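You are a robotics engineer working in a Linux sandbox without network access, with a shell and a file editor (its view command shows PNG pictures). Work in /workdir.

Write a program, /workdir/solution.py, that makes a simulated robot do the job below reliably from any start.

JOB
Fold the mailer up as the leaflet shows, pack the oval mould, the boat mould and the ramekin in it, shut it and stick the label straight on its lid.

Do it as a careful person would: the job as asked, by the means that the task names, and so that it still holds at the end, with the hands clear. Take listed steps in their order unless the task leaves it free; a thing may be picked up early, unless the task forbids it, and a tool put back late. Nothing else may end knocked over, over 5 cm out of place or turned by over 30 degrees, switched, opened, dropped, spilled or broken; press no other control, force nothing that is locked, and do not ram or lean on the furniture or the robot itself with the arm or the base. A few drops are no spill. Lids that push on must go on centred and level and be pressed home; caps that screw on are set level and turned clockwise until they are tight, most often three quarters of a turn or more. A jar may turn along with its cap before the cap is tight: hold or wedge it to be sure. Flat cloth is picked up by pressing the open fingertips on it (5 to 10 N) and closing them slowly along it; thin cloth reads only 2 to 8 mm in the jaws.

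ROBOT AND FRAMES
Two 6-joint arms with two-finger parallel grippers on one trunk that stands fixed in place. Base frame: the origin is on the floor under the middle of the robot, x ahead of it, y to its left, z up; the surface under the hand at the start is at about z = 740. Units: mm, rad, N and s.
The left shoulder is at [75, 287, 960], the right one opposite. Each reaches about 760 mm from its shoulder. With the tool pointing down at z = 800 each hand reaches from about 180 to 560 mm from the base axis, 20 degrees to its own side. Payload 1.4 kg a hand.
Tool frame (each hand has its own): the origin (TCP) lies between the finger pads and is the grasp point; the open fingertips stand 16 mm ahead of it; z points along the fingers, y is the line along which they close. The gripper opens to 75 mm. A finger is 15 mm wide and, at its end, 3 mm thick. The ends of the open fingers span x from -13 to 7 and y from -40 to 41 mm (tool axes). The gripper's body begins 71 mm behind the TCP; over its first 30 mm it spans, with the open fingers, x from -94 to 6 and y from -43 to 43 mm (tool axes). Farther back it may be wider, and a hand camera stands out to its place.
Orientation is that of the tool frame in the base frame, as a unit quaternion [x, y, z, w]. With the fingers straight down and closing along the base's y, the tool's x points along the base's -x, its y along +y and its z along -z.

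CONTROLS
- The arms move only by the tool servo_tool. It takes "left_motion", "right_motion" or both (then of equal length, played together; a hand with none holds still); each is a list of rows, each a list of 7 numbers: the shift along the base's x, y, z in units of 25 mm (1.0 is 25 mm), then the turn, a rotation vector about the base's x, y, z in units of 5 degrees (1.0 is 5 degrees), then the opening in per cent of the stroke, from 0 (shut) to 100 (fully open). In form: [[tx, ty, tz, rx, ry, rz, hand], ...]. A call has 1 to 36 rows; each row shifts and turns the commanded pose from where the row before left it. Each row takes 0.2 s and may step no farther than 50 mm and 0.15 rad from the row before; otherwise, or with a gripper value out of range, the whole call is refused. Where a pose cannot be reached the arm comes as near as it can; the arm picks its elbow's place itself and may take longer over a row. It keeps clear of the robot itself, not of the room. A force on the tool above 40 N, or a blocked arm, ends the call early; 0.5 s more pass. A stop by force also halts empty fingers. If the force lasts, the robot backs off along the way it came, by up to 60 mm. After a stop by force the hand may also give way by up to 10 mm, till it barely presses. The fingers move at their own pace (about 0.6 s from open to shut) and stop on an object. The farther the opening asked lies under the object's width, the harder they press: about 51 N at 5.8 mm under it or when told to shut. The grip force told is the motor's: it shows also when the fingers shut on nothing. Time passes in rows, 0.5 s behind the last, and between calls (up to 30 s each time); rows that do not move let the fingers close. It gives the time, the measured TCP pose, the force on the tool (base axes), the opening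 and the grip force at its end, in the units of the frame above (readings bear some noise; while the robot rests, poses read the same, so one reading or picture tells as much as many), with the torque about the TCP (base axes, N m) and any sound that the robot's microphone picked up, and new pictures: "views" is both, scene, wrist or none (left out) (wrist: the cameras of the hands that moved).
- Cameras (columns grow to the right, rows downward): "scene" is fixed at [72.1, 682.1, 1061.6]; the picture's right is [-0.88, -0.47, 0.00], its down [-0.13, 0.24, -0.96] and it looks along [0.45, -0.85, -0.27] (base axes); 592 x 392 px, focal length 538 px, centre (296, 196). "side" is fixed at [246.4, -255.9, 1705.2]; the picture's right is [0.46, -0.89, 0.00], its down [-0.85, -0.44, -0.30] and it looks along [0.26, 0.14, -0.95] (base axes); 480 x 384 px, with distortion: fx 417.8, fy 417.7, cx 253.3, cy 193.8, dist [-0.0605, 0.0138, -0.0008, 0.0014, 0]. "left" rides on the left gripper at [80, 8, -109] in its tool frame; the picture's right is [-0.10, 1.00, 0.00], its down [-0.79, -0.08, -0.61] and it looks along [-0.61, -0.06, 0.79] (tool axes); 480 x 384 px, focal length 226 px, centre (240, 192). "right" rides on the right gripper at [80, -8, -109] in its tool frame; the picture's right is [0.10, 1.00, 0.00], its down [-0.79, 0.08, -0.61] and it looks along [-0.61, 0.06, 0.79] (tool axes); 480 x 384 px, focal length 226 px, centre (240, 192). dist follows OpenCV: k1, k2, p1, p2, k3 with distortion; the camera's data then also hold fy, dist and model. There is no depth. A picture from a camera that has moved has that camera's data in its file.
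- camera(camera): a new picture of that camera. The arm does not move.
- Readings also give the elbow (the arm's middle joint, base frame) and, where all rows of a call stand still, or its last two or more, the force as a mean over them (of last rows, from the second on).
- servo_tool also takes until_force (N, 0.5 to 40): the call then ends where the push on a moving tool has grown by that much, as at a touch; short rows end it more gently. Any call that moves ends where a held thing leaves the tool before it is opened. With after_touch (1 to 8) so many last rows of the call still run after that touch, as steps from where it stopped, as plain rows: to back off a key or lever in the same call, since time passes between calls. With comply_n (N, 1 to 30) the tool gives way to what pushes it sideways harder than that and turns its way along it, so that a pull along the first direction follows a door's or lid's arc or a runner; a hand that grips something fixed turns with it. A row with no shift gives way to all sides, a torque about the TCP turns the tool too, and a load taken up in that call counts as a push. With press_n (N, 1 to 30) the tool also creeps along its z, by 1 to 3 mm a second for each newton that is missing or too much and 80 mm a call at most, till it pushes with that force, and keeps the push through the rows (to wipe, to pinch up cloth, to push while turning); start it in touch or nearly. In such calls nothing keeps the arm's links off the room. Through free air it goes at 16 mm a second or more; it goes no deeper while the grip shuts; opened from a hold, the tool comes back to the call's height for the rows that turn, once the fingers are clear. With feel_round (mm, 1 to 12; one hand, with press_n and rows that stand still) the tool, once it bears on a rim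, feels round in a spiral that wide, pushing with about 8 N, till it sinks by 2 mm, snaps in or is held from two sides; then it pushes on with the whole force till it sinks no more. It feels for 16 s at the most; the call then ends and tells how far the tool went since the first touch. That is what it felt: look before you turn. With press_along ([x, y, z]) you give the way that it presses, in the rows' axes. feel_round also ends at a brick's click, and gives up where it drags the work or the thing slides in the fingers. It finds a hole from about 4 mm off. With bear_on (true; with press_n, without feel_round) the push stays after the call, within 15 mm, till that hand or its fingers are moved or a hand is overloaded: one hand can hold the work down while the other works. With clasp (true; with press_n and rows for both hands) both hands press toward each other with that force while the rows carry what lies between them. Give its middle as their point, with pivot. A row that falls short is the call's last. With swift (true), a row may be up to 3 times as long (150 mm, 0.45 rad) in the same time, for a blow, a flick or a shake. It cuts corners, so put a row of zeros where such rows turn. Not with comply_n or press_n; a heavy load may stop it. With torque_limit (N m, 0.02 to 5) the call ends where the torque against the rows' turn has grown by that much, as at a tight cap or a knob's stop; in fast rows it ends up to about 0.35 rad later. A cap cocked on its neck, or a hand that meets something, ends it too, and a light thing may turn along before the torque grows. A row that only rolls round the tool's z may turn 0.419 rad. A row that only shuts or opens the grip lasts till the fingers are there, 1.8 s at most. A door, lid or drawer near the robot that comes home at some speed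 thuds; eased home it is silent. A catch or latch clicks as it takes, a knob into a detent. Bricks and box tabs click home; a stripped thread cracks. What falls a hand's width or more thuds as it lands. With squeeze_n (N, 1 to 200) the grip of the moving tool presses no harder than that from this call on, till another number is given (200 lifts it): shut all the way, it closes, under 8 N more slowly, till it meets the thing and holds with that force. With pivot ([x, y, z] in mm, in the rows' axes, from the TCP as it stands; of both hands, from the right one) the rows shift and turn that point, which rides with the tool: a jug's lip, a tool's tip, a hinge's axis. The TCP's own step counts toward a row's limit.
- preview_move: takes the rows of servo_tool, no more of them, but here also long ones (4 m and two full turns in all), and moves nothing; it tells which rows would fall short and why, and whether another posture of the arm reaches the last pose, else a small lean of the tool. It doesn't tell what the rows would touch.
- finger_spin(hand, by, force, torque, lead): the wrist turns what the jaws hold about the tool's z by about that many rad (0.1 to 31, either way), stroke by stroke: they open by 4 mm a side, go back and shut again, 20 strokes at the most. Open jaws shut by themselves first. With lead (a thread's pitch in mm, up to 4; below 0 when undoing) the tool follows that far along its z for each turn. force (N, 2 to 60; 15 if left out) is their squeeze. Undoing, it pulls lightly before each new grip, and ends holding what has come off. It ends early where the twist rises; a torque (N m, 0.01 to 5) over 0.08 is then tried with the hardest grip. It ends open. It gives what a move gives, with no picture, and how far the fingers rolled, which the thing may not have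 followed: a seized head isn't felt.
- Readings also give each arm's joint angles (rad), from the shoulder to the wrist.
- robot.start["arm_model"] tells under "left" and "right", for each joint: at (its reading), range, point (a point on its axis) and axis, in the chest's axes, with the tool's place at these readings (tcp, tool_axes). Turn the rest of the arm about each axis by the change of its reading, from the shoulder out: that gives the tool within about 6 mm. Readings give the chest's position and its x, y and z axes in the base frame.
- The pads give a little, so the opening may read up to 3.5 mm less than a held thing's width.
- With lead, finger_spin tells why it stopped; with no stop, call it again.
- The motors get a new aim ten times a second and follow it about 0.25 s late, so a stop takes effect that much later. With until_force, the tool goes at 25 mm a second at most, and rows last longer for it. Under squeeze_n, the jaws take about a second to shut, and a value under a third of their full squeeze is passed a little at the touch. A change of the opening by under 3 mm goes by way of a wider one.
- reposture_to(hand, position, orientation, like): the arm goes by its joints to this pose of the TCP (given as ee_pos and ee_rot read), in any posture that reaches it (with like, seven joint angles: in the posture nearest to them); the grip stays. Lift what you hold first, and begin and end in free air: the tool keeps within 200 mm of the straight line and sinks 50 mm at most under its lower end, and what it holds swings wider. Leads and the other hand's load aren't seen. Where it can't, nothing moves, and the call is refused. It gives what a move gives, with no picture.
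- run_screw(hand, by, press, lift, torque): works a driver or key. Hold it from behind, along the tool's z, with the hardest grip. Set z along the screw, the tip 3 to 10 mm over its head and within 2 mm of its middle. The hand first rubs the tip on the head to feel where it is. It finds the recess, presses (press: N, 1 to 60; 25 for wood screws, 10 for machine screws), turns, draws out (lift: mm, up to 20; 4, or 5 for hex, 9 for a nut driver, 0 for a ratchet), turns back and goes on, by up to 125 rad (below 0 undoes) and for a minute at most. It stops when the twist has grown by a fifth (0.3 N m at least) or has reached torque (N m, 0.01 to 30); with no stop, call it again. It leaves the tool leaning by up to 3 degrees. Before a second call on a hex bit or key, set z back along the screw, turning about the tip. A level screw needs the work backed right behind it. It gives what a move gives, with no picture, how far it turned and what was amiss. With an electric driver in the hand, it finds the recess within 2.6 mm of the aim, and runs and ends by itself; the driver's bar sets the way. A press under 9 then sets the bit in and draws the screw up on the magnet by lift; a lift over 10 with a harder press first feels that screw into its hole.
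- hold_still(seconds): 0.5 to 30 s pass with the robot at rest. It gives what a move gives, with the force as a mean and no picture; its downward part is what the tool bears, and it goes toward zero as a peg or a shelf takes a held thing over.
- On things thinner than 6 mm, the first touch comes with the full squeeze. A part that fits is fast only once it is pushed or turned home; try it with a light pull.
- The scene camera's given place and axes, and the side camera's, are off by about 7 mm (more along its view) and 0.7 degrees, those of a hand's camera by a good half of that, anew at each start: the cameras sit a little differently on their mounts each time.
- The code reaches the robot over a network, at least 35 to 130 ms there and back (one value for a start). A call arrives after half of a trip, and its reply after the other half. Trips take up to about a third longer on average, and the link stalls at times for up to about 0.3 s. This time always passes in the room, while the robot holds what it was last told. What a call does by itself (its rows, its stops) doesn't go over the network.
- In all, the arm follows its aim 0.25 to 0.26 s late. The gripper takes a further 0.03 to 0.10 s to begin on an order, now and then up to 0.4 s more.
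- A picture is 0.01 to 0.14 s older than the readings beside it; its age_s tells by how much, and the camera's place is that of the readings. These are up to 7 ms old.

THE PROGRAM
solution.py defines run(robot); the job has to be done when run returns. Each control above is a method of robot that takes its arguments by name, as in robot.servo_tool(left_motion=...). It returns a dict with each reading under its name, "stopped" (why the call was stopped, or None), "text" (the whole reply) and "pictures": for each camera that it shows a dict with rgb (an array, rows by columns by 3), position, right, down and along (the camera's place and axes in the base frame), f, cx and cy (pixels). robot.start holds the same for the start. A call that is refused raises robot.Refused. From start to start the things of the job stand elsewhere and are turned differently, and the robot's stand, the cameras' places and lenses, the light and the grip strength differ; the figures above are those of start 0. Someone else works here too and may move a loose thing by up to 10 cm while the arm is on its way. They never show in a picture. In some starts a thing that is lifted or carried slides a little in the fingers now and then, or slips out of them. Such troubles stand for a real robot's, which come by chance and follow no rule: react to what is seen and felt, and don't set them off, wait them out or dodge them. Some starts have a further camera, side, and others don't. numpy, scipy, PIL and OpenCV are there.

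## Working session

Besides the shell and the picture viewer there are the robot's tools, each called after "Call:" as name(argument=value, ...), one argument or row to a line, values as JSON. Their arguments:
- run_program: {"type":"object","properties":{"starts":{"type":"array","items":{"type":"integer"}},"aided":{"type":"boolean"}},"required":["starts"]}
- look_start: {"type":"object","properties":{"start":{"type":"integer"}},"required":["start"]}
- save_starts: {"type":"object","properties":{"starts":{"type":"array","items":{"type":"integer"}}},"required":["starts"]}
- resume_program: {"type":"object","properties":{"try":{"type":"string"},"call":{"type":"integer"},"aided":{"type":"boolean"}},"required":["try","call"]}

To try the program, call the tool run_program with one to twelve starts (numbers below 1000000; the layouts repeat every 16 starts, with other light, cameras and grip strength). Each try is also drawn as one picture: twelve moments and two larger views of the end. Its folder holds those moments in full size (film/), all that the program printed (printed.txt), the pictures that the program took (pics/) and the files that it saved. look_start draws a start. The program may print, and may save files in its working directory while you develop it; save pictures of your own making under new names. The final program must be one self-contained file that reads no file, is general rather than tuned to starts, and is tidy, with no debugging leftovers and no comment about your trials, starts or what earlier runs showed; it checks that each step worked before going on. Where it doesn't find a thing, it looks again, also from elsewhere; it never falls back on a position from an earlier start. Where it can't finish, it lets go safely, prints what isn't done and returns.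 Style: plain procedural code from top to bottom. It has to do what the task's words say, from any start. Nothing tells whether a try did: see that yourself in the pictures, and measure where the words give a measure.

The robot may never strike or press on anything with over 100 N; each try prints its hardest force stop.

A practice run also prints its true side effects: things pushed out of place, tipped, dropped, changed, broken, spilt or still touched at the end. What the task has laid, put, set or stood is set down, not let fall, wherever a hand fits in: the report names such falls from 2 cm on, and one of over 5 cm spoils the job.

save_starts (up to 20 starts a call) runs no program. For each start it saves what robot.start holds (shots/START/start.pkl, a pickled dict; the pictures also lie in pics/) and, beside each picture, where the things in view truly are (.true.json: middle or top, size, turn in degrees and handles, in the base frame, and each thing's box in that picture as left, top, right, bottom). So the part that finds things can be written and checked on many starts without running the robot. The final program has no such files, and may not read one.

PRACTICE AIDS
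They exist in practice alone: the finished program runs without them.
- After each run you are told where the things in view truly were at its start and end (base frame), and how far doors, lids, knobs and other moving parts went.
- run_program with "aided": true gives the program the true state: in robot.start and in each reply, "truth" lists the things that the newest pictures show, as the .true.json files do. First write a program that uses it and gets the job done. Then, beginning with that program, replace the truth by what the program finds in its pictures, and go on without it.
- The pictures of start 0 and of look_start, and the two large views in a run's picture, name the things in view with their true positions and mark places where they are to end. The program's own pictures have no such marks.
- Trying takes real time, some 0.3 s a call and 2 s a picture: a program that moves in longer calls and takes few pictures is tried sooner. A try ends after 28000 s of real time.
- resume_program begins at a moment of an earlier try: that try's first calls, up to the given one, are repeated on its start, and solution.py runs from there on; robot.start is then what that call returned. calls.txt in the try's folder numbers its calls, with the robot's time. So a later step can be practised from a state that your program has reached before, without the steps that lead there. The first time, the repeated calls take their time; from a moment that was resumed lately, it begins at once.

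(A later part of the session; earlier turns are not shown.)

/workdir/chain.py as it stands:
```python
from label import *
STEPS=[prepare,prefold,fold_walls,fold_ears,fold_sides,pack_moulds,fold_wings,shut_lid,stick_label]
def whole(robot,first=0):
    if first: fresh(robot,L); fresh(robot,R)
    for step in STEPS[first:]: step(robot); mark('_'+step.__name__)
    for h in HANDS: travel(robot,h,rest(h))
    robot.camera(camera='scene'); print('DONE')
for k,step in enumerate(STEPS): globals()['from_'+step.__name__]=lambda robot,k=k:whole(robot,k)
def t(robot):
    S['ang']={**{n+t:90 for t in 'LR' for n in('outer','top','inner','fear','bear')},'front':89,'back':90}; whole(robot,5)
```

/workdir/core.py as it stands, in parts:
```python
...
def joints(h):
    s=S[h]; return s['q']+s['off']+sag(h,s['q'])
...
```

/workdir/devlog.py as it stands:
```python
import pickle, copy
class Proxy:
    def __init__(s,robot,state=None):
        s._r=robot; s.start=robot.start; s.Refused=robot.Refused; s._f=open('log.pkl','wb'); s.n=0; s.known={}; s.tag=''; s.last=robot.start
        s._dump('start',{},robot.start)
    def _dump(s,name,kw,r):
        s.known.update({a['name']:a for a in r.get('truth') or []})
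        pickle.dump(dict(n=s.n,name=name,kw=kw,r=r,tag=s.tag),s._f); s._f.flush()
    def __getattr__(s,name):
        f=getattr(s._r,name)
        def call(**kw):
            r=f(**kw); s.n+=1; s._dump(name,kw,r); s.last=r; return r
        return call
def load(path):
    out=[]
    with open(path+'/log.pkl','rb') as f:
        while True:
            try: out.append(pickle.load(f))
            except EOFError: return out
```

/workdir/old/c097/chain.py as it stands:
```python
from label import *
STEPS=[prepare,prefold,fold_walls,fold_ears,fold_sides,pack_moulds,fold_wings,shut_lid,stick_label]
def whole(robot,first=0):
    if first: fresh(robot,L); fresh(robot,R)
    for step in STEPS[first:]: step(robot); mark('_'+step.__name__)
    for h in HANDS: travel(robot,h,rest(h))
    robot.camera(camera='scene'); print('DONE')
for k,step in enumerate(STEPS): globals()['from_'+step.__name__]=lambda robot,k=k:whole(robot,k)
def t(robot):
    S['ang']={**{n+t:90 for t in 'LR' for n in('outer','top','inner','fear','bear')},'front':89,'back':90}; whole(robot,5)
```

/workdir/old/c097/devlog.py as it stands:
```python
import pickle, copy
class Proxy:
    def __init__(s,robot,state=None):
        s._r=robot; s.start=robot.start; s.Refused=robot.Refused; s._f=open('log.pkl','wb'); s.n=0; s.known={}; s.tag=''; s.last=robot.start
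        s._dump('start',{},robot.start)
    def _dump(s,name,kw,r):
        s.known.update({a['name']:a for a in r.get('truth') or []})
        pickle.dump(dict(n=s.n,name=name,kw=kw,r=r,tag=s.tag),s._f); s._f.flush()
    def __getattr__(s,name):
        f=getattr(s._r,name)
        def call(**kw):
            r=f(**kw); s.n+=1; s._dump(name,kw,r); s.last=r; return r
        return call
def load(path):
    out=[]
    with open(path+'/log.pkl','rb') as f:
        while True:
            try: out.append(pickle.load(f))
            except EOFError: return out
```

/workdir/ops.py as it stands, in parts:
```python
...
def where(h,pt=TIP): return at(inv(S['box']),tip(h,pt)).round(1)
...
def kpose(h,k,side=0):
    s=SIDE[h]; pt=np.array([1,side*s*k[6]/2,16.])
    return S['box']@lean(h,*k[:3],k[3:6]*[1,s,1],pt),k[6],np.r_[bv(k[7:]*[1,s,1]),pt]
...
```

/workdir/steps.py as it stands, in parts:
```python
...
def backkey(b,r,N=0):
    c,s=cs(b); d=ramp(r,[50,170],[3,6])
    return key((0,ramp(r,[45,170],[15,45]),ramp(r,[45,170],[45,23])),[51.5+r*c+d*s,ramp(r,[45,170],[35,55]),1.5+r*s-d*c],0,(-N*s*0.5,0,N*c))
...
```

```bash
cd /workdir; cat room.py dry.py
```

```text
from find import *
def box_gap(p,centre,half):
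    d=np.abs(p-centre)-half; return np.linalg.norm(np.maximum(d,0),axis=-1)+np.minimum(d.max(-1),0)
def balls(h,q,w):
    """centres and radii of balls that stand for the arm; the first six are the fingers' ends"""
    T,P,A=fk(h,q); both=lambda p:[[x,s*y,z,r] for x,y,z,r in p for s in(1,-1)]
    hand=np.array(both([(1,w/2+1,14,3),(-6,w/2+2,-3,9),(-6,w/2+5,-22,12),(-24,w/2+3,-22,11),(-45,w/2+10,-45,16),(-82,w/2+14,-56,14),(-6,w/2+14,-52,14)])+both([(x,34,z,14) for x in(-82,-44,-6) for z in(-74,-90)])
        +[[88,8*SIDE[h],-118,23],[45,4*SIDE[h],-118,8],[-44,0,-135,32],[-44,0,-175,32]]+S[h].get('load',[]))
    arm=[P[4],P[4]+A[4]*40,P[3]+A[3]*12,P[3]-A[3]*12,*[P[3]+(P[2]-P[3])*t for t in(0.25,0.5,0.75,1)]]
    return np.r_[at(T,hand[:,:3]),arm],np.r_[hand[:,3],[38]*len(arm)]
def room_gap(h,q,w,spare=0,parts=False):
    """the arm's least distance from all that stands about; the first balls may be spared the table"""
    c,r=balls(h,q,w); p=at(inv(S['table']),c); gaps=dict(stand=box_gap(c,[0,0,821],[165,435,39])-r,wall=p[:,1]+15-r,table=(box_gap(p,[500,500,-15],[500,500,15])-r)[spare:])
    gaps['leaflet']=np.maximum((398+0.45*p[:,2]-p[:,0])*0.9,p[:,1]-634)-r; gaps['neighbour']=np.max([803-p[:,1],on_grid(S['bare'],c)-5,p[:,2]-30],0)-r
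    for name,B in S.get('moulds',{}).items():
        a,b,height=MOULDS[name][:3]
        if name!=S.get('wanted'): gaps[name]=box_gap(at(inv(B),c),0,[a-12,b-12,height-12])-12-r
    if S.get('standing'): p=at(inv(S['box']),c); gaps['box']=box_gap(p,[0,0,30],[55,90,31])-r
    if S.get('standing') and not S['ang'].get('lid'): gaps['lid']=box_gap(p,[54,0,135],[10,125,78])-r
    if 'label' in S: p=at(inv(S['label']),c); gaps['feeder']=np.minimum(box_gap(p,[45,0,-38],[59,60,38]),box_gap(p,0,[41,29,3]))-r
    return {k:round(float(g.min())) for k,g in gaps.items()} if parts else min(g.min() for g in gaps.values())
def arms_gap(h,q,w,other):
    c,r=balls(h,q,w); return (np.linalg.norm(c[:,None]-other[0],axis=-1)-r[:,None]-other[1]).min()-25
def reach(h,T,seed=None):
    """joint angles for a pose with some travel to spare, or None"""
    for q in ([seed] if seed is not None else [])+[[0.3,0.4,1.0,0.7,1.57,j] for j in(0,1.4,-1.4)]:
        q,e=ik(h,T,q,30)
        if e<0.5:
            read=q-S[h]['off']; return q if np.all((read>LO+0.04)&(read<HI-0.04)) and q[2]>0.42 else None
def margin(h,poses,w):
    least=1e3; q=None
    for T in poses:
        q=reach(h,T,q)
        if q is None: return -1e3
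        least=min(least,room_gap(h,q,w,6))
    return least
def between(h,q0,q1):
    n=int(max(np.abs(q1-q0).max()/0.13,np.linalg.norm((fk(h,q0)[0]-fk(h,q1)[0])[:3,3])/35))+1
    return [q0+(q1-q0)*k/n for k in range(1,n+1)]
DETOURS=sorted(([x,y,z] for x in(0,-50,50,-110,110) for y in(0,-60,60,-130,130) for z in(0,25,60,110,170)),key=np.linalg.norm)
def swing(h,T,grip=None):
    """rows that lead to a pose by turning all joints evenly, with the least detour that keeps the arm clear"""
    w=S[h]['grip'] if grip is None else grip; q0=ik(h,S[h]['aim'],joints(h))[0]; q1=reach(h,T,q0); q1=ik(h,T,q0)[0] if q1 is None else q1
    other=balls(OTHER[h],joints(OTHER[h]),S[OTHER[h]]['grip']); gap=lambda q:min(room_gap(h,q,w),arms_gap(h,q,w,other))
    ends=[(q,gap(q)-3) for q in(q0,q1)]; middle=(q0+q1)/2; best=(-1e9,None)
    for d in DETOURS:
        via=np.clip(ik(h,shifted(fk(h,middle)[0],d),middle,6)[0],LO+0.1,HI-0.1); way=between(h,q0,via)+between(h,via,q1); least=1e9
        for q in way:
            least=min(least,gap(q)-min(18,*[g+20*np.abs(q-end).max() for end,g in ends]))
            if least<best[0]: break
        best=max(best,(least,way),key=lambda b:b[0])
        if least>0: break
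    print('swing',h,d,round(best[0]),[round(g) for _,g in ends])
    return [(fk(h,q)[0],w,np.zeros(3)) for q in best[1]+[q1]]
def travel(robot,h,T,grip=None):
    r=play(robot,{h:swing(h,T,grip)})
    if S[h].get('unsure') and tip(h)[2]>TABLE+110 and not S[h].get('load'): fresh(robot,h); r=go(robot,h,T)
    return r
import sys,pickle,builtins,time,traceback,types
import chain,core,dev,room,begin,seen,pack,label,lid,steps,pre,ops,cal,find
from chain import *
MODS=[sys.modules[n] for n in 'chain core room begin seen pack label lid steps pre ops cal find'.split()]; REP={}
def put(name,f):
    for m in MODS: setattr(m,name,f)
def who():
    f=sys._getframe(2)
    while f.f_code.co_name in('go','run_keys','travel','both','press','push','settle','fplay','carry'): f=f.f_back
    return f.f_code.co_name
def note(k,v): k=(who(),k); REP[k]=min(REP.get(k,1e9),round(v))
def fplay(robot,tracks,*a,**k):
    n=max(map(len,tracks.values())); q={h:joints(h) for h in HANDS}; w={h:S[h]['grip'] for h in HANDS}
    for i in [*range(0,n,2),n-1]:
        for h,t in tracks.items():
            T,w[h],F=t[min(i,len(t)-1)]; q[h],e=ik(h,T,q[h]); read=q[h]-S[h]['off']; over=np.maximum(read-HI,LO-read).max()
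            if e>2: note(h[0]+' reach',-e)
            if over>0.01: note(h[0]+' limit',-np.degrees(over))
            for name,g in room_gap(h,q[h],w[h],6,True).items():
                if g<6 and name not in('box','lid'): note(h[0]+' '+name,g)
                if g<-5 and name=='feeder' and 'V' in sys.argv[0]+__import__('os').environ.get('V',''): out(who(),at(inv(S['box'])@T,TIP).round(),g,S['label'][:3,3].round(),round(heading(S['label'])),S['table'][:2,3].round())
        g=arms_gap(L,q[L],w[L],balls(R,q[R],w[R]))
        if g<0: note('arms',g)
    for h,t in tracks.items():
        S[h].update(q=q[h]-S[h]['off']-sag(h,q[h]),aim=t[-1][0],grip=t[-1][1],F=t[-1][2]); S['r'][h+'_width']=max(t[-1][1],2.5)
    S['heard']=['click']; return S['r']
def fjaw(robot,h,w): S[h]['grip']=w; S['r'][h+'_width']=max(w,2.5); S['heard']=['click']; return w,0
put('play',fplay); put('jaw',fjaw); put('settle',lambda *a:None); put('look',lambda r,h:{}); put('P',lambda *a:None); put('W',lambda:''); put('A',lambda *a:''); put('mark',lambda n:None)
put('sight_box',lambda v:(1,S['box'],S['ang'],None)); put('audit',lambda *a:None); put('fold_seen',lambda v,f,n:S['ang'][n]); put('tinted',lambda v:v); put('keep',lambda *a:None)
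put('find_mould',lambda v,n,*a:(1,S['moulds'][n])); put('fit_mould',lambda v,n,B,*a:(B,1)); put('find_label',lambda v:S['label']); put('fit_label',lambda v,B,*a:B if a else None); put('measure_blank',lambda v,B:v.update(C=B,seen=np.eye(4)) or True)
dev.R[0]=types.SimpleNamespace(known={},n=0); out=sys.stdout.write; out=lambda *a:sys.stdout.write(" ".join(map(str,a))+"\n"); put('print',lambda *a,**k:None)
for s in sys.argv[1:]:
    S.clear(); S.update(pickle.load(open(f'/workdir/pics/S{s.rstrip("f")}.pkl','rb'))); REP.clear(); t0=time.time(); S['ang']={}; S['wanted']=None
    if s[-1]=='f': S['table'][0,3]=354; S['box'][0,3]=440
    choose_places(); edge=S['table'][0,3]; y=S['work'][1,3]
    S['r']={h+k:75 for h in HANDS for k in('_width','_grip_force','_ft_force')}
    for h in HANDS: S[h].update(q=reach(h,rest(h))-S[h]['off'],grip=75,F=np.zeros(3),aim=rest(h))
    try:
        for h in HANDS: travel(None,h,rest(h))
        clear_way(None)
        for step in STEPS[1:]: step(None)
        for h in HANDS: travel(None,h,rest(h))
    except Exception: out(traceback.format_exc()[-500:])
    out('==',s,round(edge),round(y),round(time.time()-t0),'; '.join(f'{a}:{b} {v}' for (a,b),v in REP.items()))
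```

```bash
cd /workdir; for s in 18 20 22 31; do echo == $s; awk '/MARK front/{f=1} /MARK back/{f=0} f' runs/098_start$s/out.txt | grep -v 'NOTE\|NEAR' | sed 's/ @\[.*//' | cut -c1-130 | awk 'NR>=3 && (NR<=5 || NR%3==0)'; done; cat t9.py t10.py; awk '$1>=171 && $1<=182' runs/098_start31/out.txt | cut -c1-200; sed -n 178,182p runs/098_start31/calls.txt | cut -c1-300
```

```text
== 18
128 lid [-62.1  55.3 126.2] lid=8
129 slid [14.3 38.3 41.1] Lbear=-5 Rbear=-4 back=138 lid=3
130 more [16.9 35.  30.4] [11.6 38.2 38.3] N 7.5 lag 4.8 Lbear=-8 Rbear=-8 back=141
131 more [16.9 35.  30.4] [10.8 38.5 37. ] N 8.9 lag 3.6 Lbear=-12 Rbear=-12 back=142
134 more [13.2 35.  25.3] [ 6.7 39.3 31.7] N 15.3 lag 4.1 Lbear=-24
137 more [10.9 35.  21.1] [ 1.  40.5 24. ] N 20.7 lag 0.8 Rbear=-45 back=154 front=80 lid=-4
140 back Lbear=-38 lid=-3
== 20
239 lid [-56.3  55.  130.7] Ltop=2 lid=8
240 slid [-1.  43.8 45.1] Lbear=-8 back=141 lid=10
241 more [16.9 35.  30.4] [-3.9 44.4 40.4] N 7.5 lag 2.0 Lbear=-14 back=144 lid=12
242 more [16.9 35.  30.4] [-4.7 44.1 39.5] N 8.2 lag 1.0 Lbear=-18
245 more [13.2 35.  25.3] [-7.  44.1 36. ] N 14.6 lag 4.7 Lbear=-29 back=149
248 more [10.9 35.  21.1] [-11.5  45.4  30.2] N 23.8 lag 4.2 Rbear=-46 back=154 lid=-3
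251 back Lbear=-37 lid=-3
== 22
173 lid [-59.4  53.8 131.1] Ltop=2 lid=8
174 slid [ 5.7 40.4 45.1] Lbear=-7 back=140 front=85
175 more [16.9 35.  30.4] [ 2.5 41.1 40.5] N 7.5 lag 4.0 Lbear=-12 back=143
176 more [16.9 35.  30.4] [ 1.4 41.2 39.1] N 8.8 lag 2.5 Lbear=-17
179 more [13.2 35.  25.3] [-1.5 41.4 34.9] N 15.1 lag 5.0 Lbear=-27 lid=5
182 more [10.9 35.  21.1] [-8.4 43.  24.4] N 22.0 lag -0.6 Lbear=-47 back=155 lid=-4
185 back Lbear=-37 lid=-2
== 31
209 lid [-68.3  58.3 119. ] lid=7
210 slid [ 3.7 42.1 43.3] Lbear=-9 back=141 front=83
211 more [16.9 35.  30.4] [ 6.  40.6 37. ] N 7.5 lag 2.2 Lbear=-16 Rbear=-16 back=144 lid=4
212 more [16.9 35.  30.4] [ 5.2 40.3 35.5] N 8.2 lag 0.7 Lbear=-21 Rbear=-21 back=146
215 more [13.2 35.  25.3] [ 1.9 40.5 30.8] N 13.1 lag 2.2 Lbear=-35 Rbear=-35 back=150 lid=2
218 more [ 9.3 35.  17.5] [ 0.3 42.1 15.4] N 19.2 lag -3.4 Lbear=-74 Rbear=-74 back=162 lid=-18
221 off 
import pickle,sys,numpy as np
from chain import *
import core
names=['tipA','tipB']+['f%d'%i for i in range(12)]+['body%d'%i for i in range(12)]+['cam','stalk','mot1','mot2','w4','w4b','w3a','w3b','fa1','fa2','fa3','elb']
def cmdq(h,k,side=0):
    T,w,F=kpose(h,k,side); q=reach(h,T); 
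    if q is None: return None,w
    Tt,P_,A_=fk(h,q); return q-S[h]['off']+np.cross(A_,at(Tt,F[3:6])-P_)@F[:3]/1000/KP,w
def pair(qL,wL,qR,wR):
    a,ra=balls(L,qL,wL); b,rb=balls(R,qR,wR); d=np.linalg.norm(a[:,None]-b,axis=-1)-ra[:,None]-rb; i,j=np.unravel_index(d.argmin(),d.shape); return round(d.min()),names[i],names[j]
if __name__=='__main__':
  for run in('097_start0','097_start9','097_start11','097_start12','094_start8'):
    try: S.update(pickle.load(open(f'runs/{run}/mark_straight.pkl','rb'))[1])
    except Exception as e: print(run,e); continue
    steep=np.clip((S['box'][0,3]-318)/1.8,4,18); qR,wR=cmdq(R,load(PIN,(0,0,-24)))
    print(run,S['box'][:2,3],np.degrees(S[L]['off']),np.degrees(S[R]['off']))
    print('  ',pair(*cmdq(L,mv(free(rubkey(0,0,steep)),-3,0,70),-1),qR,wR),[pair(*cmdq(L,rubkey(t,5,steep),-1),qR,wR) for t in(0,8,16,25)],[pair(*cmdq(L,liftkey(t),-1),qR,wR) for t in(35,50,62)],pair(*cmdq(L,heldkey(66,25),-1),qR,wR))
from t9 import *
import itertools
S.update(pickle.load(open(f'runs/097_start9/mark_straight.pkl','rb'))[1])
def panels_gap(h,q,w,t):
    c,r=balls(h,q,w); c=at(inv(S['box']),c)-[51.5,0,0]; co,s=cs(t); u=-c[:,0]*co+c[:,2]*s; n=c[:,0]*s+c[:,2]*co; p=np.c_[u,c[:,1],n]
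    return min((box_gap(p,[51,0,0],[53,209,2])-r).min(),(box_gap(p,[130,0,5],[30,132,10])-r).min())
res=[]
for Y,back,out,spin in itertools.product((24,45,60,70),(-18,-10),(45,50),(50,60,70)):
    worst=[999]*3
    for x,y in((390,-20),(395,0),(322,40)):
        S['box']=planar(x,y,0); S[L]['off']=S[R]['off']=np.zeros(6); steep=np.clip((x-318)/1.8,4,18)
        k=key((back,out,spin),[92,-Y,3]); qR,wR=cmdq(R,load(k,(0,0,-20)))
        if qR is None: worst=[-99]*3; break
        q0=cmdq(R,k)[0]; g=min(pair(*cmdq(L,mv(kk,y=Y-24),-1),qR,wR)[0] for kk in(rubkey(25,5,steep),liftkey(35)))
        lim=np.degrees(np.minimum(qR-LO,HI-qR).min()); c,r=balls(R,q0,0)
        worst=np.minimum(worst,[g,min(panels_gap(R,q0,0,t) for t in(30,50,68)),lim])
    if worst[0]>-99: res.append((worst[0],Y,back,out,spin,np.round(worst[1:]),round((c[6:,2]-r[6:]).min()-740)))
for r in sorted(res,key=lambda r:-r[0])[:22]: print(r)
print([r for r in res if r[1:5]==(24,-10,45,60)])
171 MARK pre
171 MARK _prefold
175 obs right 0.83 moved [11.2 -9.4] 2.0 err [ 2.9 -1.2] 0.9  front=67 back=22
180 STOP stopped in row 2 (right hand): the force on the tool passed its limit at 40 N (the reading
178 266.5 s servo_tool
179 269.2 s servo_tool
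180 270.1 s servo_tool
181 271.4 s servo_tool
182 273.8 s servo_tool
```

```bash
cd /workdir; cat viz.py | head -70; cat t11.py
```

```text
"""dev only: renderer and clearance checks"""
from cal import *
from scipy.spatial import ConvexHull,cKDTree
CUBE=np.array([[a,b,c] for a in(-1,1) for b in(-1,1) for c in(-1,1)],float)
def cyl(a,b,r):
    a=np.array(a,float);b=np.array(b,float);d=(b-a)/np.linalg.norm(b-a);u=np.cross(d,[0.3,0.5,0.81]);u/=np.linalg.norm(u);v=np.cross(d,u)
    c=np.array([np.cos(t)*u+np.sin(t)*v for t in np.arange(10)*np.pi/5])*r
    return np.r_[a+c,b+c]
def boxp(x0,x1,y0,y1,z0,z1): return np.array([[x,y,z] for x in(x0,x1) for y in(y0,y1) for z in(z0,z1)],float)
SEC=[(16,-3.5,5.5,3),(-3,-18,5,6),(-22,-35.5,5,12.2),(-42,-62,5,21.3),(-52,-94,5,24),(-61,-94,5,26.6)]
def hand_parts(w,s=1):
    out={}
    for sg,n in((1,'f+'),(-1,'f-')):
        for k,(a,b) in enumerate(zip(SEC,SEC[1:])):
            out[n+str(k)]=np.array([[x,sg*(w/2+y),z] for z,x0,x1,t in(a,b) for x,y in((x0,0),(x1,0),(x1,t),(x0,t*0.5))],float)
    out['body']=boxp(-94,6,-46,46,-101,-61); out['wrist']=cyl([-44,0,-101],[-44,0,-195],30)
    out['cam']=CUBE*15+[88,8*s,-118]; out['stalk']=cyl([-20,0,-118],[80,8*s,-118],5)
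    return out
def arm_parts(h,T,w,q=None):
    if q is None: q,e=ik(h,T)
    _,P,A=fk(h,q); out={k:at(T,v) for k,v in hand_parts(w,SIDE[h]).items()}
    out['j5']=cyl(P[4]-A[4]*30,P[4]+A[4]*62,32); out['l4']=cyl(P[3],P[4]+A[4]*45,28); out['j4']=cyl(P[3]-A[3]*38,P[3]+A[3]*38,32)
    out['fore']=cyl(P[2]+(P[3]-P[2])*0.1,P[3],34); out['upper']=cyl(P[1],P[2],38)
    return out
def card_parts(B,ang):
    F=frames(ang); return {n:at(B@F[i],np.r_[np.c_[POLY[i],np.zeros(len(POLY[i]))],np.c_[POLY[i],np.full(len(POLY[i]),3.)]]) for i,n in enumerate(NAMES)}
def cloud(V,gap=3.0):
    H=ConvexHull(V,qhull_options='QJ'); out=[]
    for a,b,c in V[H.simplices]:
        n=int(max(np.linalg.norm(b-a),np.linalg.norm(c-a),np.linalg.norm(c-b))/gap)+1; i,j=np.triu_indices(n+1); u=i/n; v=(j-i)/n
        out.append(a+np.outer(u,b-a)+np.outer(v,c-a))
    return np.concatenate(out)
def gap(U,V):
    """distance between two convex point sets (negative: overlap), by separating directions"""
    v=U.mean(0)-V.mean(0); best=-1e9
    for i in range(60):
        n=np.linalg.norm(v)
        if n<1e-3: break
        w=U[(U@v).argmin()]-V[(V@v).argmax()]; best=max(best,w@v/n)
        if n-best<0.2: return best
        d=w-v; v=v+d*np.clip(-(v@d)/(d@d+1e-12),0,1)
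    if best>0: return best
    E=np.r_[ConvexHull(U,qhull_options='QJ').equations[:,:3],-ConvexHull(V,qhull_options='QJ').equations[:,:3],DIRS]
    return max(best,((V@E.T).min(0)-(U@E.T).max(0)).max())
DIRS=np.random.default_rng(0).normal(size=(400,3)); DIRS/=np.linalg.norm(DIRS,axis=1)[:,None]
def gaps(A_,B_,lim=12):
    out={}
    for a,U in A_.items():
        for b,V in B_.items():
            if np.any(U.min(0)-V.max(0)>lim) or np.any(V.min(0)-U.max(0)>lim): continue
            g=gap(U,V); k=(a[:2] if a[0]=='f' and a[1] in '+-' else a,b[:2] if b[0]=='f' and b[1] in '+-' else b)
            if g<lim: out[k]=min(out.get(k,99),g)
    return ' '.join(f'{a}/{b}={g:.0f}' for (a,b),g in sorted(out.items(),key=lambda x:x[1]))
def render(groups,target,az,el,scale=1.0,size=(400,330)):
    W,H=size; d=-np.array([np.cos(np.radians(el))*np.cos(np.radians(az)),np.cos(np.radians(el))*np.sin(np.radians(az)),np.sin(np.radians(el))])
    r=np.array([-np.sin(np.radians(az)),np.cos(np.radians(az)),0]); R=np.column_stack([r,np.cross(d,r),d])
    img=np.full((H,W,3),235,np.uint8); Z=np.full((H,W),1e9); ID=np.zeros((H,W),int); k=0
    for parts,col in groups:
        for n,V in parts.items():
            k+=n[-1] not in '1234' or n[0]!='f'; Q=(V-target)@R*scale+[W/2,H/2,0]; hull=ConvexHull(Q,qhull_options='QJ')
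            for s,e in zip(hull.simplices,hull.equations):
                if e[2]>-0.02: continue
                m=np.zeros((H,W),np.uint8); cv2.fillConvexPoly(m,np.int32(np.round(Q[s,:2])),1); y,x=np.nonzero(m)
                z=np.clip(-(e[0]*x+e[1]*y+e[3])/e[2],Q[s,2].min(),Q[s,2].max()); ok=z<Z[y,x]; y,x=y[ok],x[ok]; Z[y,x]=z[ok]; ID[y,x]=k
                img[y,x]=np.clip(np.array(col)*(0.65+0.45*(e[:3]@[-0.35,-0.55,-0.75])),0,255)
    img[1:,1:][(ID[1:,1:]!=ID[:-1,1:])|(ID[1:,1:]!=ID[1:,:-1])]//=2
    return img
def scene(B,ang,hands,edge=None,views=((180,20),(-90,10),(180,89)),scale=0.8,label='',only=None,size=(400,330)):
    edge=B[0,3]-90 if edge is None else edge
    g=[({'t':boxp(edge,900,-600,600,715,740)},(110,150,100)),(card_parts(B,ang),(110,170,220))]
import devlog,sys,numpy as np,dev
np.set_printoptions(precision=1,suppress=True,linewidth=200)
L=devlog.load('runs/'+sys.argv[1]); h=sys.argv[2]; names=sys.argv[5:]
for e in L[int(sys.argv[3]):int(sys.argv[4])+1]:
    r=e['r']; t={dev.short(a['name']):a.get('now',a.get('centre')) for a in r.get('truth') or []}
    print(e['n'],e['name'][:5],len(e['kw'].get(h+'_motion',[])),r.get(h+'_ee_pos'),r.get(h+'_ft_force'),r.get(h+'_width'),r.get(h+'_grip_force'),(r.get('stopped') or '')[:40],*[f'{n}={t[n]}' for n in names if n in t])
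```

```bash
cd /workdir; python3 t11.py 098_start23 right 175 181 back lid flap Rwing; python3 t11.py 098_start18 right 127 131 back lid; python3 t11.py 098_start31 right 176 181 back lid front; cat > t13.py <<'E'
import devlog,sys,pickle,numpy as np
from chain import *
run,mark_,h=sys.argv[1:4]; L_=devlog.load('runs/'+run); S.update(pickle.load(open(f'runs/{run}/mark_{mark_}.pkl','rb'))[1])
np.set_printoptions(precision=1,suppress=True,linewidth=200)
print('LO',np.degrees(LO),'HI',np.degrees(HI),'off',np.degrees(S[h]['off']))
for e in L_[int(sys.argv[4]):int(sys.argv[5])+1]:
    if h+'_joint angles' in e['r']: S[h]['q']=six(e['r'],h); print(e['n'],np.degrees(S[h]['q']),where(h))
E
python3 t13.py 098_start23 front right 175 181
```

```text
175 servo 17 [604.3, -76.0, 802.9] [-11.6, -1.9, 1.0] 0.1 43.5  lid=-0.0 flap=0.1 Rwing=0.1
176 servo 26 [323.8, -30.1, 875.8] [6.7, 0.8, -0.3] 0.1 43.2  lid=7.4 flap=0.1 Rwing=0.1
177 servo 12 [384.6, -16.9, 805.1] [-6.6, -6.4, 8.4] 0.1 43.2  back=140.6 lid=12.0 Rwing=0.1
178 servo 3 [381.3, -17.0, 801.0] [7.0, 1.9, 10.6] 0.1 43.4  back=143.9 lid=13.2 Rwing=0.1
179 servo 2 [380.1, -16.8, 800.5] [4.1, 0.7, 10.4] 0.1 44.1  back=144.9 lid=11.4 Rwing=0.1
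180 servo 2 [380.0, -17.1, 799.7] [5.3, 2.1, 11.0] 0.1 43.7  back=145.9 lid=9.6 Rwing=0.1
181 servo 3 [378.8, -17.2, 798.4] [4.6, 0.2, 15.1] 0.1 43.2  back=147.5 lid=6.8 Rwing=0.1
127 servo 17 [618.4, -126.1, 808.2] [-11.7, -0.3, 1.2] 0.3 42.1  lid=0.2
128 servo 26 [338.8, -75.9, 879.7] [5.2, 1.0, 0.0] 0.3 42.6  lid=7.5
129 servo 12 [416.8, -57.3, 799.2] [-6.0, -5.0, 5.3] 0.3 42.6  back=138.2 lid=2.6
130 servo 3 [414.3, -57.1, 796.8] [4.9, -0.5, 6.4] 0.3 42.4  back=140.9 lid=2.6
131 servo 2 [413.1, -57.1, 795.4] [5.7, 1.6, 8.8] 0.3 42.6  back=142.5 lid=2.6
176 servo 5 [355.4, -180.7, 883.5] [-5.9, 0.1, -0.4] 0.0 36.9  back=28.5 front=61.6
177 servo 11 [389.9, -33.6, 772.6] [0.5, 0.1, 2.4] 0.0 37.4  back=28.5 front=61.6
178 servo 1 [387.5, -35.1, 771.1] [-1.5, 0.0, 3.2] 0.0 37.7  back=28.5 front=61.6
179 servo 10 [383.8, -38.4, 752.1] [0.0, -0.7, 27.0] 0.0 37.4  back=28.5 front=63.6
180 servo 0 [392.6, -33.0, 761.6] [0.5, -0.2, 4.0] 0.0 37.1 stopped in row 2 (right hand): the force back=26.8 front=46.6
181 servo 3 [385.4, -37.3, 749.6] [-2.2, -2.9, 31.1] 0.0 37.0  back=26.8 front=48.3
LO [-148.   -87.9    2.   -87.9    2.  -118. ] HI [173.  118.  175.   87.9 178.  118. ] off [ 0.6 -1.1  1.4 -3.5  1.3  3.2]
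175 [11.8 64.5 58.3 23.1 57.4 29.9] [226.3 -81.7  51. ]
176 [ 28.5  17.7 119.7  16.2  52.3  15.6] [-62.4 -54.1 126.4]
177 [36.1 51.3 71.6 55.1 75.1 -6.8] [ -2.9 -41.7  46.9]
178 [36.4 50.2 74.4 52.6 75.4 -6.4] [ -5.9 -42.1  43.4]
179 [36.6 50.3 74.5 52.6 75.7 -6.4] [ -7.  -42.   42.2]
180 [36.6 50.2 74.7 52.4 75.8 -6.4] [ -7.  -42.4  42. ]
181 [36.7 49.9 75.6 51.6 75.8 -6.4] [ -8.2 -42.3  40.6]
```

```bash
cd /workdir; cat > t14.py <<'E'
import devlog,sys,pickle,numpy as np
from chain import *
np.set_printoptions(precision=1,suppress=True,linewidth=200)
for run,n in(('098_start23',177),('098_start18',129),('098_start22',174),('098_start20',240)):
    h='right'; L_=devlog.load('runs/'+run); S.update(pickle.load(open(f'runs/{run}/mark_front.pkl','rb'))[1])
    e=[e for e in L_ if e['n']==n][0]; S[h]['q']=six(e['r'],h); T,w,F=kpose(h,backkey(135,45,3.5)); q=ik(h,T,joints(h))[0]; d=q-joints(h)
    Tt,P_,A_=fk(h,q); J=np.cross(A_,at(Tt,TIP)-P_); tau=KP*(d)
    print(run,np.degrees(d),'way',S[h]['way'],'band',np.degrees(S[h]['band']).round(1).tolist(),'F',np.linalg.lstsq(J/1000,tau,rcond=None)[0],e['r'][h+'_ft_force'],e['r'][h+'_moment'])
    print(np.array(e['kw']['right_motion']).round(2)[-4:])
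    print('  ',np.degrees(six(e['r'],h)),np.degrees(six(e['r'],'left')))
E
python3 t14.py
```

```text
098_start23 [-0.5  1.1  0.1 -6.   2.  -0.7] way [-1. -1. -1.  1. -1. -1.] band [[-0.4, -1.9, -1.0, -1.8, -0.9, -0.6], [0.8, 1.0, 1.1, 1.1, 1.1, 0.8]] F [ 3.5  1.  -5.1] [-6.6, -6.4, 8.4] [0.08, 0.07, 0.0]
[[ 0.2  0.  -0.3 -0.6  0.   0.5  0. ]
 [ 0.2  0.  -0.3 -0.6  0.   0.5  0. ]
 [ 0.4  0.3 -0.3 -0.2 -0.1  0.3  0. ]
 [ 0.1  0.2 -0.   0.3 -0.1 -0.1  0. ]]
   [36.1 51.3 71.6 55.1 75.1 -6.8] [  2.5  46.3 106.   31.5  51.6   0.8]
098_start18 [-0.1  0.3  0.5 -2.8  0.3 -0.3] way [-1. -1. -1.  1. -1. -1.] band [[-0.4, -1.7, -1.0, -1.4, -1.3, -0.5], [0.5, 1.3, 0.8, 1.2, 1.1, 0.5]] F [ 0.3 -0.1 -1.8] [-6.0, -5.0, 5.3] [0.1, 0.04, 0.0]
[[ 0.2  0.1 -0.3 -0.6  0.   0.4  0. ]
 [ 0.2  0.  -0.3 -0.6  0.   0.5  0. ]
 [ 0.3  0.3 -0.3 -0.3 -0.   0.3  0. ]
 [ 0.1  0.2 -0.   0.3 -0.1 -0.1  0. ]]
   [30.  47.3 79.6 46.5 76.6 -9.3] [  8.7  44.  110.3  15.9  49.4  10.1]
098_start22 [-0.1  0.7  0.6 -5.1  0.7 -0.5] way [-1. -1. -1.  1. -1. -1.] band [[-0.3, -2.2, -1.2, -0.5, -1.0, -0.8], [0.3, 1.4, 0.7, 1.3, 0.9, 0.2]] F [ 1.3  0.4 -3.8] [-5.7, -4.6, 8.0] [0.04, 0.08, -0.07]
[[ 0.2  0.1 -0.3 -0.6 -0.   0.4  0. ]
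 [ 0.2  0.1 -0.3 -0.6 -0.   0.4  0. ]
 [ 0.3  0.3 -0.3 -0.3 -0.   0.3  0. ]
 [ 0.1  0.2  0.   0.3 -0.  -0.1  0. ]]
   [ 29.2  44.2  84.3  46.6  76.4 -12. ] [ 11.2  43.2 112.9  13.3  49.8  20.2]
098_start20 [-0.2  1.  -0.1 -5.9  1.4 -0.5] way [-1. -1. -1.  1. -1. -1.] band [[-0.5, -2.2, -0.5, -1.3, -1.1, -1.0], [0.4, 1.3, 1.0, 0.9, 0.9, 0.5]] F [ 3.2  1.6 -4.8] [-6.4, -5.8, 7.7] [0.06, 0.12, -0.07]
[[ 0.2  0.1 -0.3 -0.6 -0.   0.4  0. ]
 [ 0.2  0.1 -0.3 -0.6 -0.   0.4  0. ]
 [ 0.3  0.3 -0.3 -0.3 -0.1  0.3  0. ]
 [ 0.1  0.2 -0.   0.3 -0.1 -0.1  0. ]]
   [35.1 47.3 78.8 49.4 78.  -9.3] [  6.   45.7 108.9  25.4  50.    3.6]
```

```bash
cd /workdir; for s in 20 23 25; do echo == $s; awk '/MARK fearL/{f=1} /MARK _fold_sides/{f=0} f' runs/098_start$s/out.txt | grep -v 'NOTE\|NEAR\|File\|\^\^\|^    ' | cut -c1-190 | head -$([ $s = 20 ] && echo 24 || echo 42); done
```

```text
== 20
366 MARK fearL
366 MARK _fold_ears
367 rolled front=91.5 back=90.5 lid~-3.6 Router=17 @[383.0, 11.0, 769.0] 2 t18
368 under [  0.4 171.6  69.7] Linner=3 Louter=6 Ltop=4 @[383.0, 10.0, 768.0] 2 t18
369 60 [ -2.1 146.5  92.3] front=92.4 back~90.5 lid~-3.6 Linner=7 Louter=52 Ltop=8 Router=5 @[382.0, 14.0, 745.0] 2 t1
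370 side [ -5.3  95.9 105.7] front=92.2 back~90.5 lid~-3.6 Lfear=89 Louter=82 @[379.0, 10.0, 742.0] 2 t0
371 over [-8.  39.  61.1] [-7.5 36.3 62.3] Linner=29 Louter=90 Ltop=68 @[380.0, 11.0, 742.0] 2 t0
372 down [ 3.3 54.9 27.6] 33.0 0.8 [] Ltop=72.7 Linner=77.1 Linner=77 Ltop=73 @[382.0, 11.0, 742.0] 2 t0
373 tuck [ 1.8 78.9 23.6] 8.8 19.6 [] Ltop=69.5 Linner=110.5 Linner=110 Ltop=70 @[381.0, 11.0, 742.0] 2 t0
374 (9.7, 8.8) [-4.6 78.7 13.7] 10.4 1.4 [] Ltop=68.0 Linner=111.3  @[381.0, 12.0, 742.0] 2 t0
378 (10.0, 9.5) [-4.1 80.1 17.8] 9.6 3.4 [] Ltop=66.4 Linner=113.5 Linner=114 Ltop=66 @[380.0, 13.0, 742.0] 2 t0
382 (10.0, 9.7) [-4.8 81.5 13.9] 9.7 0.6 [] Ltop=67.2 Linner=112.7  @[381.0, 15.0, 742.0] 2 t0
386 (10.0, 9.1) [-1.4 81.1 18.3] 9.0 5.4 [] Ltop=64.2 Linner=115.5 Linner=116 Ltop=64 @[382.0, 14.0, 742.0] 2 t0
390 (10.3, 9.1) [-3.4 81.6 16.9] 9.1 3.2 [] Ltop=63.2 Linner=116.6  @[382.0, 14.0, 742.0] 2 t0
394 (10.6, 10.6) [-5.6 81.  13.7] 10.4 0.1 [] Ltop=64.2 Linner=115.2 back=89 @[381.0, 14.0, 742.0] 2 t0
398 (10.3, 10.7) [-6.1 81.9 13.6] 10.2 0.8 [] Ltop=64.3 Linner=115.4  @[382.0, 15.0, 742.0] 2 t0
402 (10.0, 9.9) [-6.4 80.7 15.1] 9.8 0.5 [] Ltop=63.8 Linner=115.4  @[382.0, 15.0, 742.0] 2 t0
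405 off [-2.8 66.4 86.8] 24.7 0.0 [] Ltop=39.8 Linner=69.8 Lfear=88 Linner=70 Louter=52 Ltop=40 @[382.0, 17.0, 743.0] 3 t1
406 seat [ 4.2 59.4 56.7] [] Lbear=93 Linner=82 Louter=49 @[382.0, 15.0, 741.0] 3 t0
407 off [] Lbear=90 Linner=70 Louter=46 @[382.0, 15.0, 741.0] 3 t0
408 again [-5.1 46.8 36.2] Lfear=89 Linner=91 Louter=84 Ltop=43 back=86 @[382.0, 15.0, 741.0] 2 t0
409 down [-1.4 60.2 21.9] 32.2 0.3 [] Ltop=55.0 Linner=99.3 Linner=99 Louter=89 Ltop=55 @[383.0, 15.0, 741.0] 2 t0
410 tuck [-1.5 81.7 21.2] 9.2 1.6 [] Ltop=61.7 Linner=118.0 Linner=118 Louter=90 Ltop=62 @[382.0, 15.0, 742.0] 2 t0
411 (9.7, 9.2) [-3.2 81.6 17.3] 9.4 3.9 [] Ltop=63.2 Linner=116.6  @[382.0, 15.0, 741.0] 2 t0
== 23
311 MARK fearL
311 MARK _fold_ears
312 rolled front=88.7 back=88.5 lid~1.1 Router=15 Rtop=2 @[389.0, 39.0, 773.0] 2 t18
313 under [ -2.5 174.9  68.5] Linner=3 Louter=6 Ltop=3 @[390.0, 38.0, 773.0] 2 t18
314 60 [ -4.3 147.6  90.8] front=90.3 back~88.5 lid~1.1 Linner=7 Louter=52 Ltop=8 Router=1 front=90 @[392.0, 39.0, 744.0] 1 t1
315 side [ -6.5  94.9 104.6] front=89.8 back~88.5 lid~1.1 Lfear=89 Louter=83 @[392.0, 36.0, 742.0] 0 t0
316 over [-8.  39.  61.1] [-7.1 39.3 57. ] Linner=11 Louter=88 Ltop=92 @[392.0, 37.0, 742.0] 0 t0
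317 down [ 1.7 55.9 23.5] 32.9 0.9 [] Ltop=99.4 Linner=50.3 Linner=50 Louter=90 Ltop=99 @[392.0, 37.0, 742.0] 0 t0
318 STOP stopped in row 8 (left hand): the held thing left the tool; the commanded pose is now the 
319 tuck [ 3.2 75.9 23.9] 10.5 2.2 [] Ltop=70.2 Linner=108.5 Linner=108 Ltop=70 @[392.0, 36.0, 742.0] 0 t0
321 (9.7, 10.5) [-5.6 78.8 14.3] 9.6 0.9 ['click'] Ltop=80.6 Linner=99.7 Linner=100 Ltop=81 @[391.0, 36.0, 741.0] 0 t0
324 off [-1.1 66.9 87.8] 24.9 0.1 ['click'] Ltop=80.4 Linner=98.8  @[391.0, 36.0, 742.0] 0 t0
325 seat [ 0.6 62.4 50. ] ['click'] Linner=94 Ltop=85 @[391.0, 36.0, 742.0] 0 t0
326 off ['click']  @[391.0, 36.0, 742.0] 0 t0
331 obs left 0.6 moved [-3.9  1.5] -0.3 err [-2.   2.2] 0.7  outerL=92 topL=90 innerL=90 fearL=88 bearL=82
332 MARK sideL
338 obs left 0.65 moved [-2.4  4. ] -0.3 err [-2.5  2.2] 0.4 
343 grip [-53.2  46.6  31.6] 2.4 back=86 lid=-1 @[384.0, 39.0, 741.0] -1 t0
347 obs right 0.71 moved [-4.  -5.2] -0.7 err [-1.4 -2. ] 0.7  outerL~80
349 rolled front=90.2 back=86.3 lid~-1.1  @[381.0, 43.0, 756.0] -2 t10
350 under [ -1.8 168.8  73.8]  @[381.0, 43.0, 756.0] -2 t10
351 60 [ -3.2 141.1  96.4] front=90.6 back~86.3 lid~-1.1  @[388.0, 29.0, 747.0] -2 t3
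352 side [ -6.6  88.4 111.4] front=90.6 back~86.3 lid=-0.8  @[388.0, 29.0, 747.0] -2 t3
353 over [-8.  39.  61.1] [-11.7  43.   56.9] Router=3 @[388.0, 29.0, 747.0] -2 t3
354 down [-3.1 59.8 23.3] 33.2 0.3 [] Rtop=1.0 Rinner~0.8 Rfear=100 @[388.0, 29.0, 747.0] -2 t3
355 tuck [-1.8 83.  21. ] 9.1 0.7 [] Rtop=1.0 Rinner~0.8  @[388.0, 30.0, 746.0] -2 t3
356 (9.7, 9.1) [-2.7 81.7 18.3] 9.1 0.1 [] Rtop=1.0 Rinner~0.8 Rfear=96 @[388.0, 30.0, 746.0] -2 t3
360 (10.0, 10.1) [-3.6 84.9 17.6] 10.0 0.1 [] Rtop=1.0 Rinner~0.8 Rfear=90 @[388.0, 30.0, 745.0] -2 t3
364 (10.0, 9.7) [-2.5 85.4 17.4] 9.6 0.0 [] Rtop=0.9 Rinner~0.8 Rtop=1 @[387.0, 30.0, 745.0] -2 t2
368 (10.0, 9.9) [-2.8 86.7 16.5] 9.8 0.1 [] Rtop=0.9 Rinner~0.8  @[387.0, 30.0, 745.0] -2 t2
372 (10.0, 9.7) [-2.1 85.1 16.8] 9.6 0.0 [] Rtop=0.9 Rinner~0.8  @[387.0, 30.0, 745.0] -2 t2
376 (10.0, 9.5) [-2.5 85.6 15.9] 9.4 0.1 [] Rtop=0.9 Rinner~0.8  @[387.0, 30.0, 745.0] -2 t2
380 (10.0, 9.0) [-2.3 85.1 15.6] 8.9 0.1 [] Rtop=0.9 Rinner~0.8 Rfear=92 @[387.0, 30.0, 744.0] -2 t2
384 (10.3, 9.9) [-2.7 86.3 16.8] 9.8 0.0 [] Rtop=0.9 Rinner~0.8 Rfear=89 @[387.0, 29.0, 744.0] -2 t2
387 off [ 2.7 73.8 86.3] 25.0 0.0 [] Rtop~0.9 Rinner~0.8 Rfear=86 @[386.0, 29.0, 744.0] -2 t2
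388 seat [-9.6 68.1 41.1] []  @[386.0, 29.0, 744.0] -2 t2
389 off []  @[386.0, 29.0, 744.0] -2 t2
390 again [-2.  47.4 39.5] Rfear=69 Router=2 @[386.0, 29.0, 744.0] -2 t2
391 down [ 0.4 56.2 27.2] 33.0 0.0 [] Rtop~0.9 Rinner~0.8 Rfear=60 @[386.0, 29.0, 744.0] -2 t2
392 tuck [ 1.8 74.9 23.3] 10.2 0.1 [] Rtop=0.9 Rinner~0.8 Rfear=58 @[387.0, 29.0, 744.0] -2 t2
393 (9.7, 10.2) [-1.1 77.4 19.9] 10.2 0.0 [] Rtop=0.9 Rinner~0.8 Rfear=37 @[387.0, 29.0, 744.0] -2 t2
397 (9.7, 8.9) [-3.3 81.1 18.2] 8.9 0.1 [] Rtop=0.9 Rinner~0.8 Rfear=22 @[386.0, 29.0, 744.0] -2 t2
== 25
316 MARK fearL
316 MARK _fold_ears
317 rolled front=89.9 back=87.9 lid~1.6 Router=16 Rtop=2 @[409.0, -53.0, 770.0] 5 t18
318 under [ -0.7 172.3  67.3] Linner=2 Louter=4 @[408.0, -53.0, 770.0] 5 t18
319 60 [ -6.3 149.2  85.8] front=91.2 back~87.9 lid~1.6 Linner=7 Louter=48 Ltop=8 Router=4 front=91 @[406.0, -51.0, 743.0] 5 t0
320 side [ -5.5  97.1 103.2] front=91.2 back~87.9 lid~1.6 Lfear=89 Louter=80 @[406.0, -52.0, 742.0] 5 t0
321 over [-8.  39.  61.1] [-6.  38.1 60.1] Linner=11 Louter=90 Ltop=86 @[406.0, -52.0, 742.0] 5 t0
322 down [ 3.  54.3 28.7] 30.9 1.4 [] Ltop=99.4 Linner=48.1 Linner=48 Ltop=99 @[406.0, -52.0, 742.0] 5 t0
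323 STOP stopped in row 8 (left hand): the held thing left the tool; the commanded pose is now the 
324 STOP stopped in row 2 (left hand): the held thing left the tool; the commanded pose is now the 
325 tuck [ 6.  77.1 26.2] 9.7 2.0 [] Ltop=72.4 Linner=107.1 Linner=107 Ltop=72 @[407.0, -52.0, 742.0] 4 t0
326 (9.7, 9.7) [ 3.5 76.2 23.5] 9.9 3.2 [] Ltop=80.0 Linner=100.4 Linner=100 Ltop=80 @[406.0, -52.0, 742.0] 5 t0
329 off [-1.4 73.6 86.8] 24.7 0.1 ['click'] Ltop=81.7 Linner=97.6 Linner=98 Ltop=82 @[405.0, -50.0, 742.0] 5 t0
330 seat [ 1.1 64.5 52.3] ['click'] Lwing=-2 @[406.0, -52.0, 742.0] 5 t0
331 off ['click']  @[406.0, -51.0, 742.0] 5 t0
336 obs left 0.57 moved [-3.3  0.5] 0.7 err [-1.9  2.7] 0.3  outerL=92 topL=90 innerL=90 fearL=87 bearL=82
337 MARK sideL
343 obs left 0.66 moved [3.2 6.9] -0.8 err [-2.3  2.8] 0.6 
350 grip [-56.2  49.1  29.3] 2.1  @[400.0, -44.0, 742.0] 4 t0
354 obs right 0.7 moved [-7.8 -5.7] -0.2 err [-1.1 -3.5] 0.4  topL~77
356 rolled front=91.2 back=86.7 lid~1.2  @[397.0, -40.0, 769.0] 3 t18
357 under [ -3.8 171.4  69.8]  @[397.0, -40.0, 769.0] 3 t18
358 60 [ -2.6 147.3  94.2] front=91.2 back~86.7 lid~1.2 Rinner=6 Router=51 Rtop=7 @[398.0, -45.0, 743.0] 3 t1
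359 side [ -6.8  94.9 106.7] front=91.2 back~86.7 lid~1.2 Router=82 @[399.0, -44.0, 742.0] 4 t0
360 over [-8.  39.  61.1] [-8.4 37.4 60.9] Rfear=89 Rinner=12 Router=89 Rtop=86 @[398.0, -44.0, 741.0] 4 t0
361 down [ 3.9 56.8 28.7] 31.3 0.9 [] Rtop=98.8 Rinner=49.0 Rinner=49 Router=90 Rtop=99 @[399.0, -44.0, 741.0] 4 t0
362 STOP stopped in row 8 (right hand): the held thing left the tool; the commanded pose is now the
363 tuck [ 4.5 77.8 27.7] 10.0 0.3 [] Rtop=70.2 Rinner=108.6 Rinner=109 Rtop=70 @[399.0, -43.0, 741.0] 4 t0
364 (9.7, 10.0) [-4.6 77.7 14. ] 9.9 0.3 [] Rtop=80.1 Rinner=100.1 Rinner=100 Rtop=80 @[399.0, -44.0, 742.0] 4 t0
367 off [ 0.3 71.9 87.7] 24.9 0.1 ['click'] Rtop=80.1 Rinner=99.1  @[398.0, -44.0, 742.0] 4 t0
368 seat [ 4.1 63.5 53. ] ['click'] Rinner=97 Rtop=82 @[399.0, -44.0, 741.0] 4 t0
369 off ['click']  @[398.0, -44.0, 742.0] 4 t0
374 obs right 0.66 moved [-1.1 -0.6] -0.9 err [-0.3 -4.3] -0.5  outerR=91 topR=90 innerR=90 fearR=88 bearR=81 topL~80
375 MARK sideR
```

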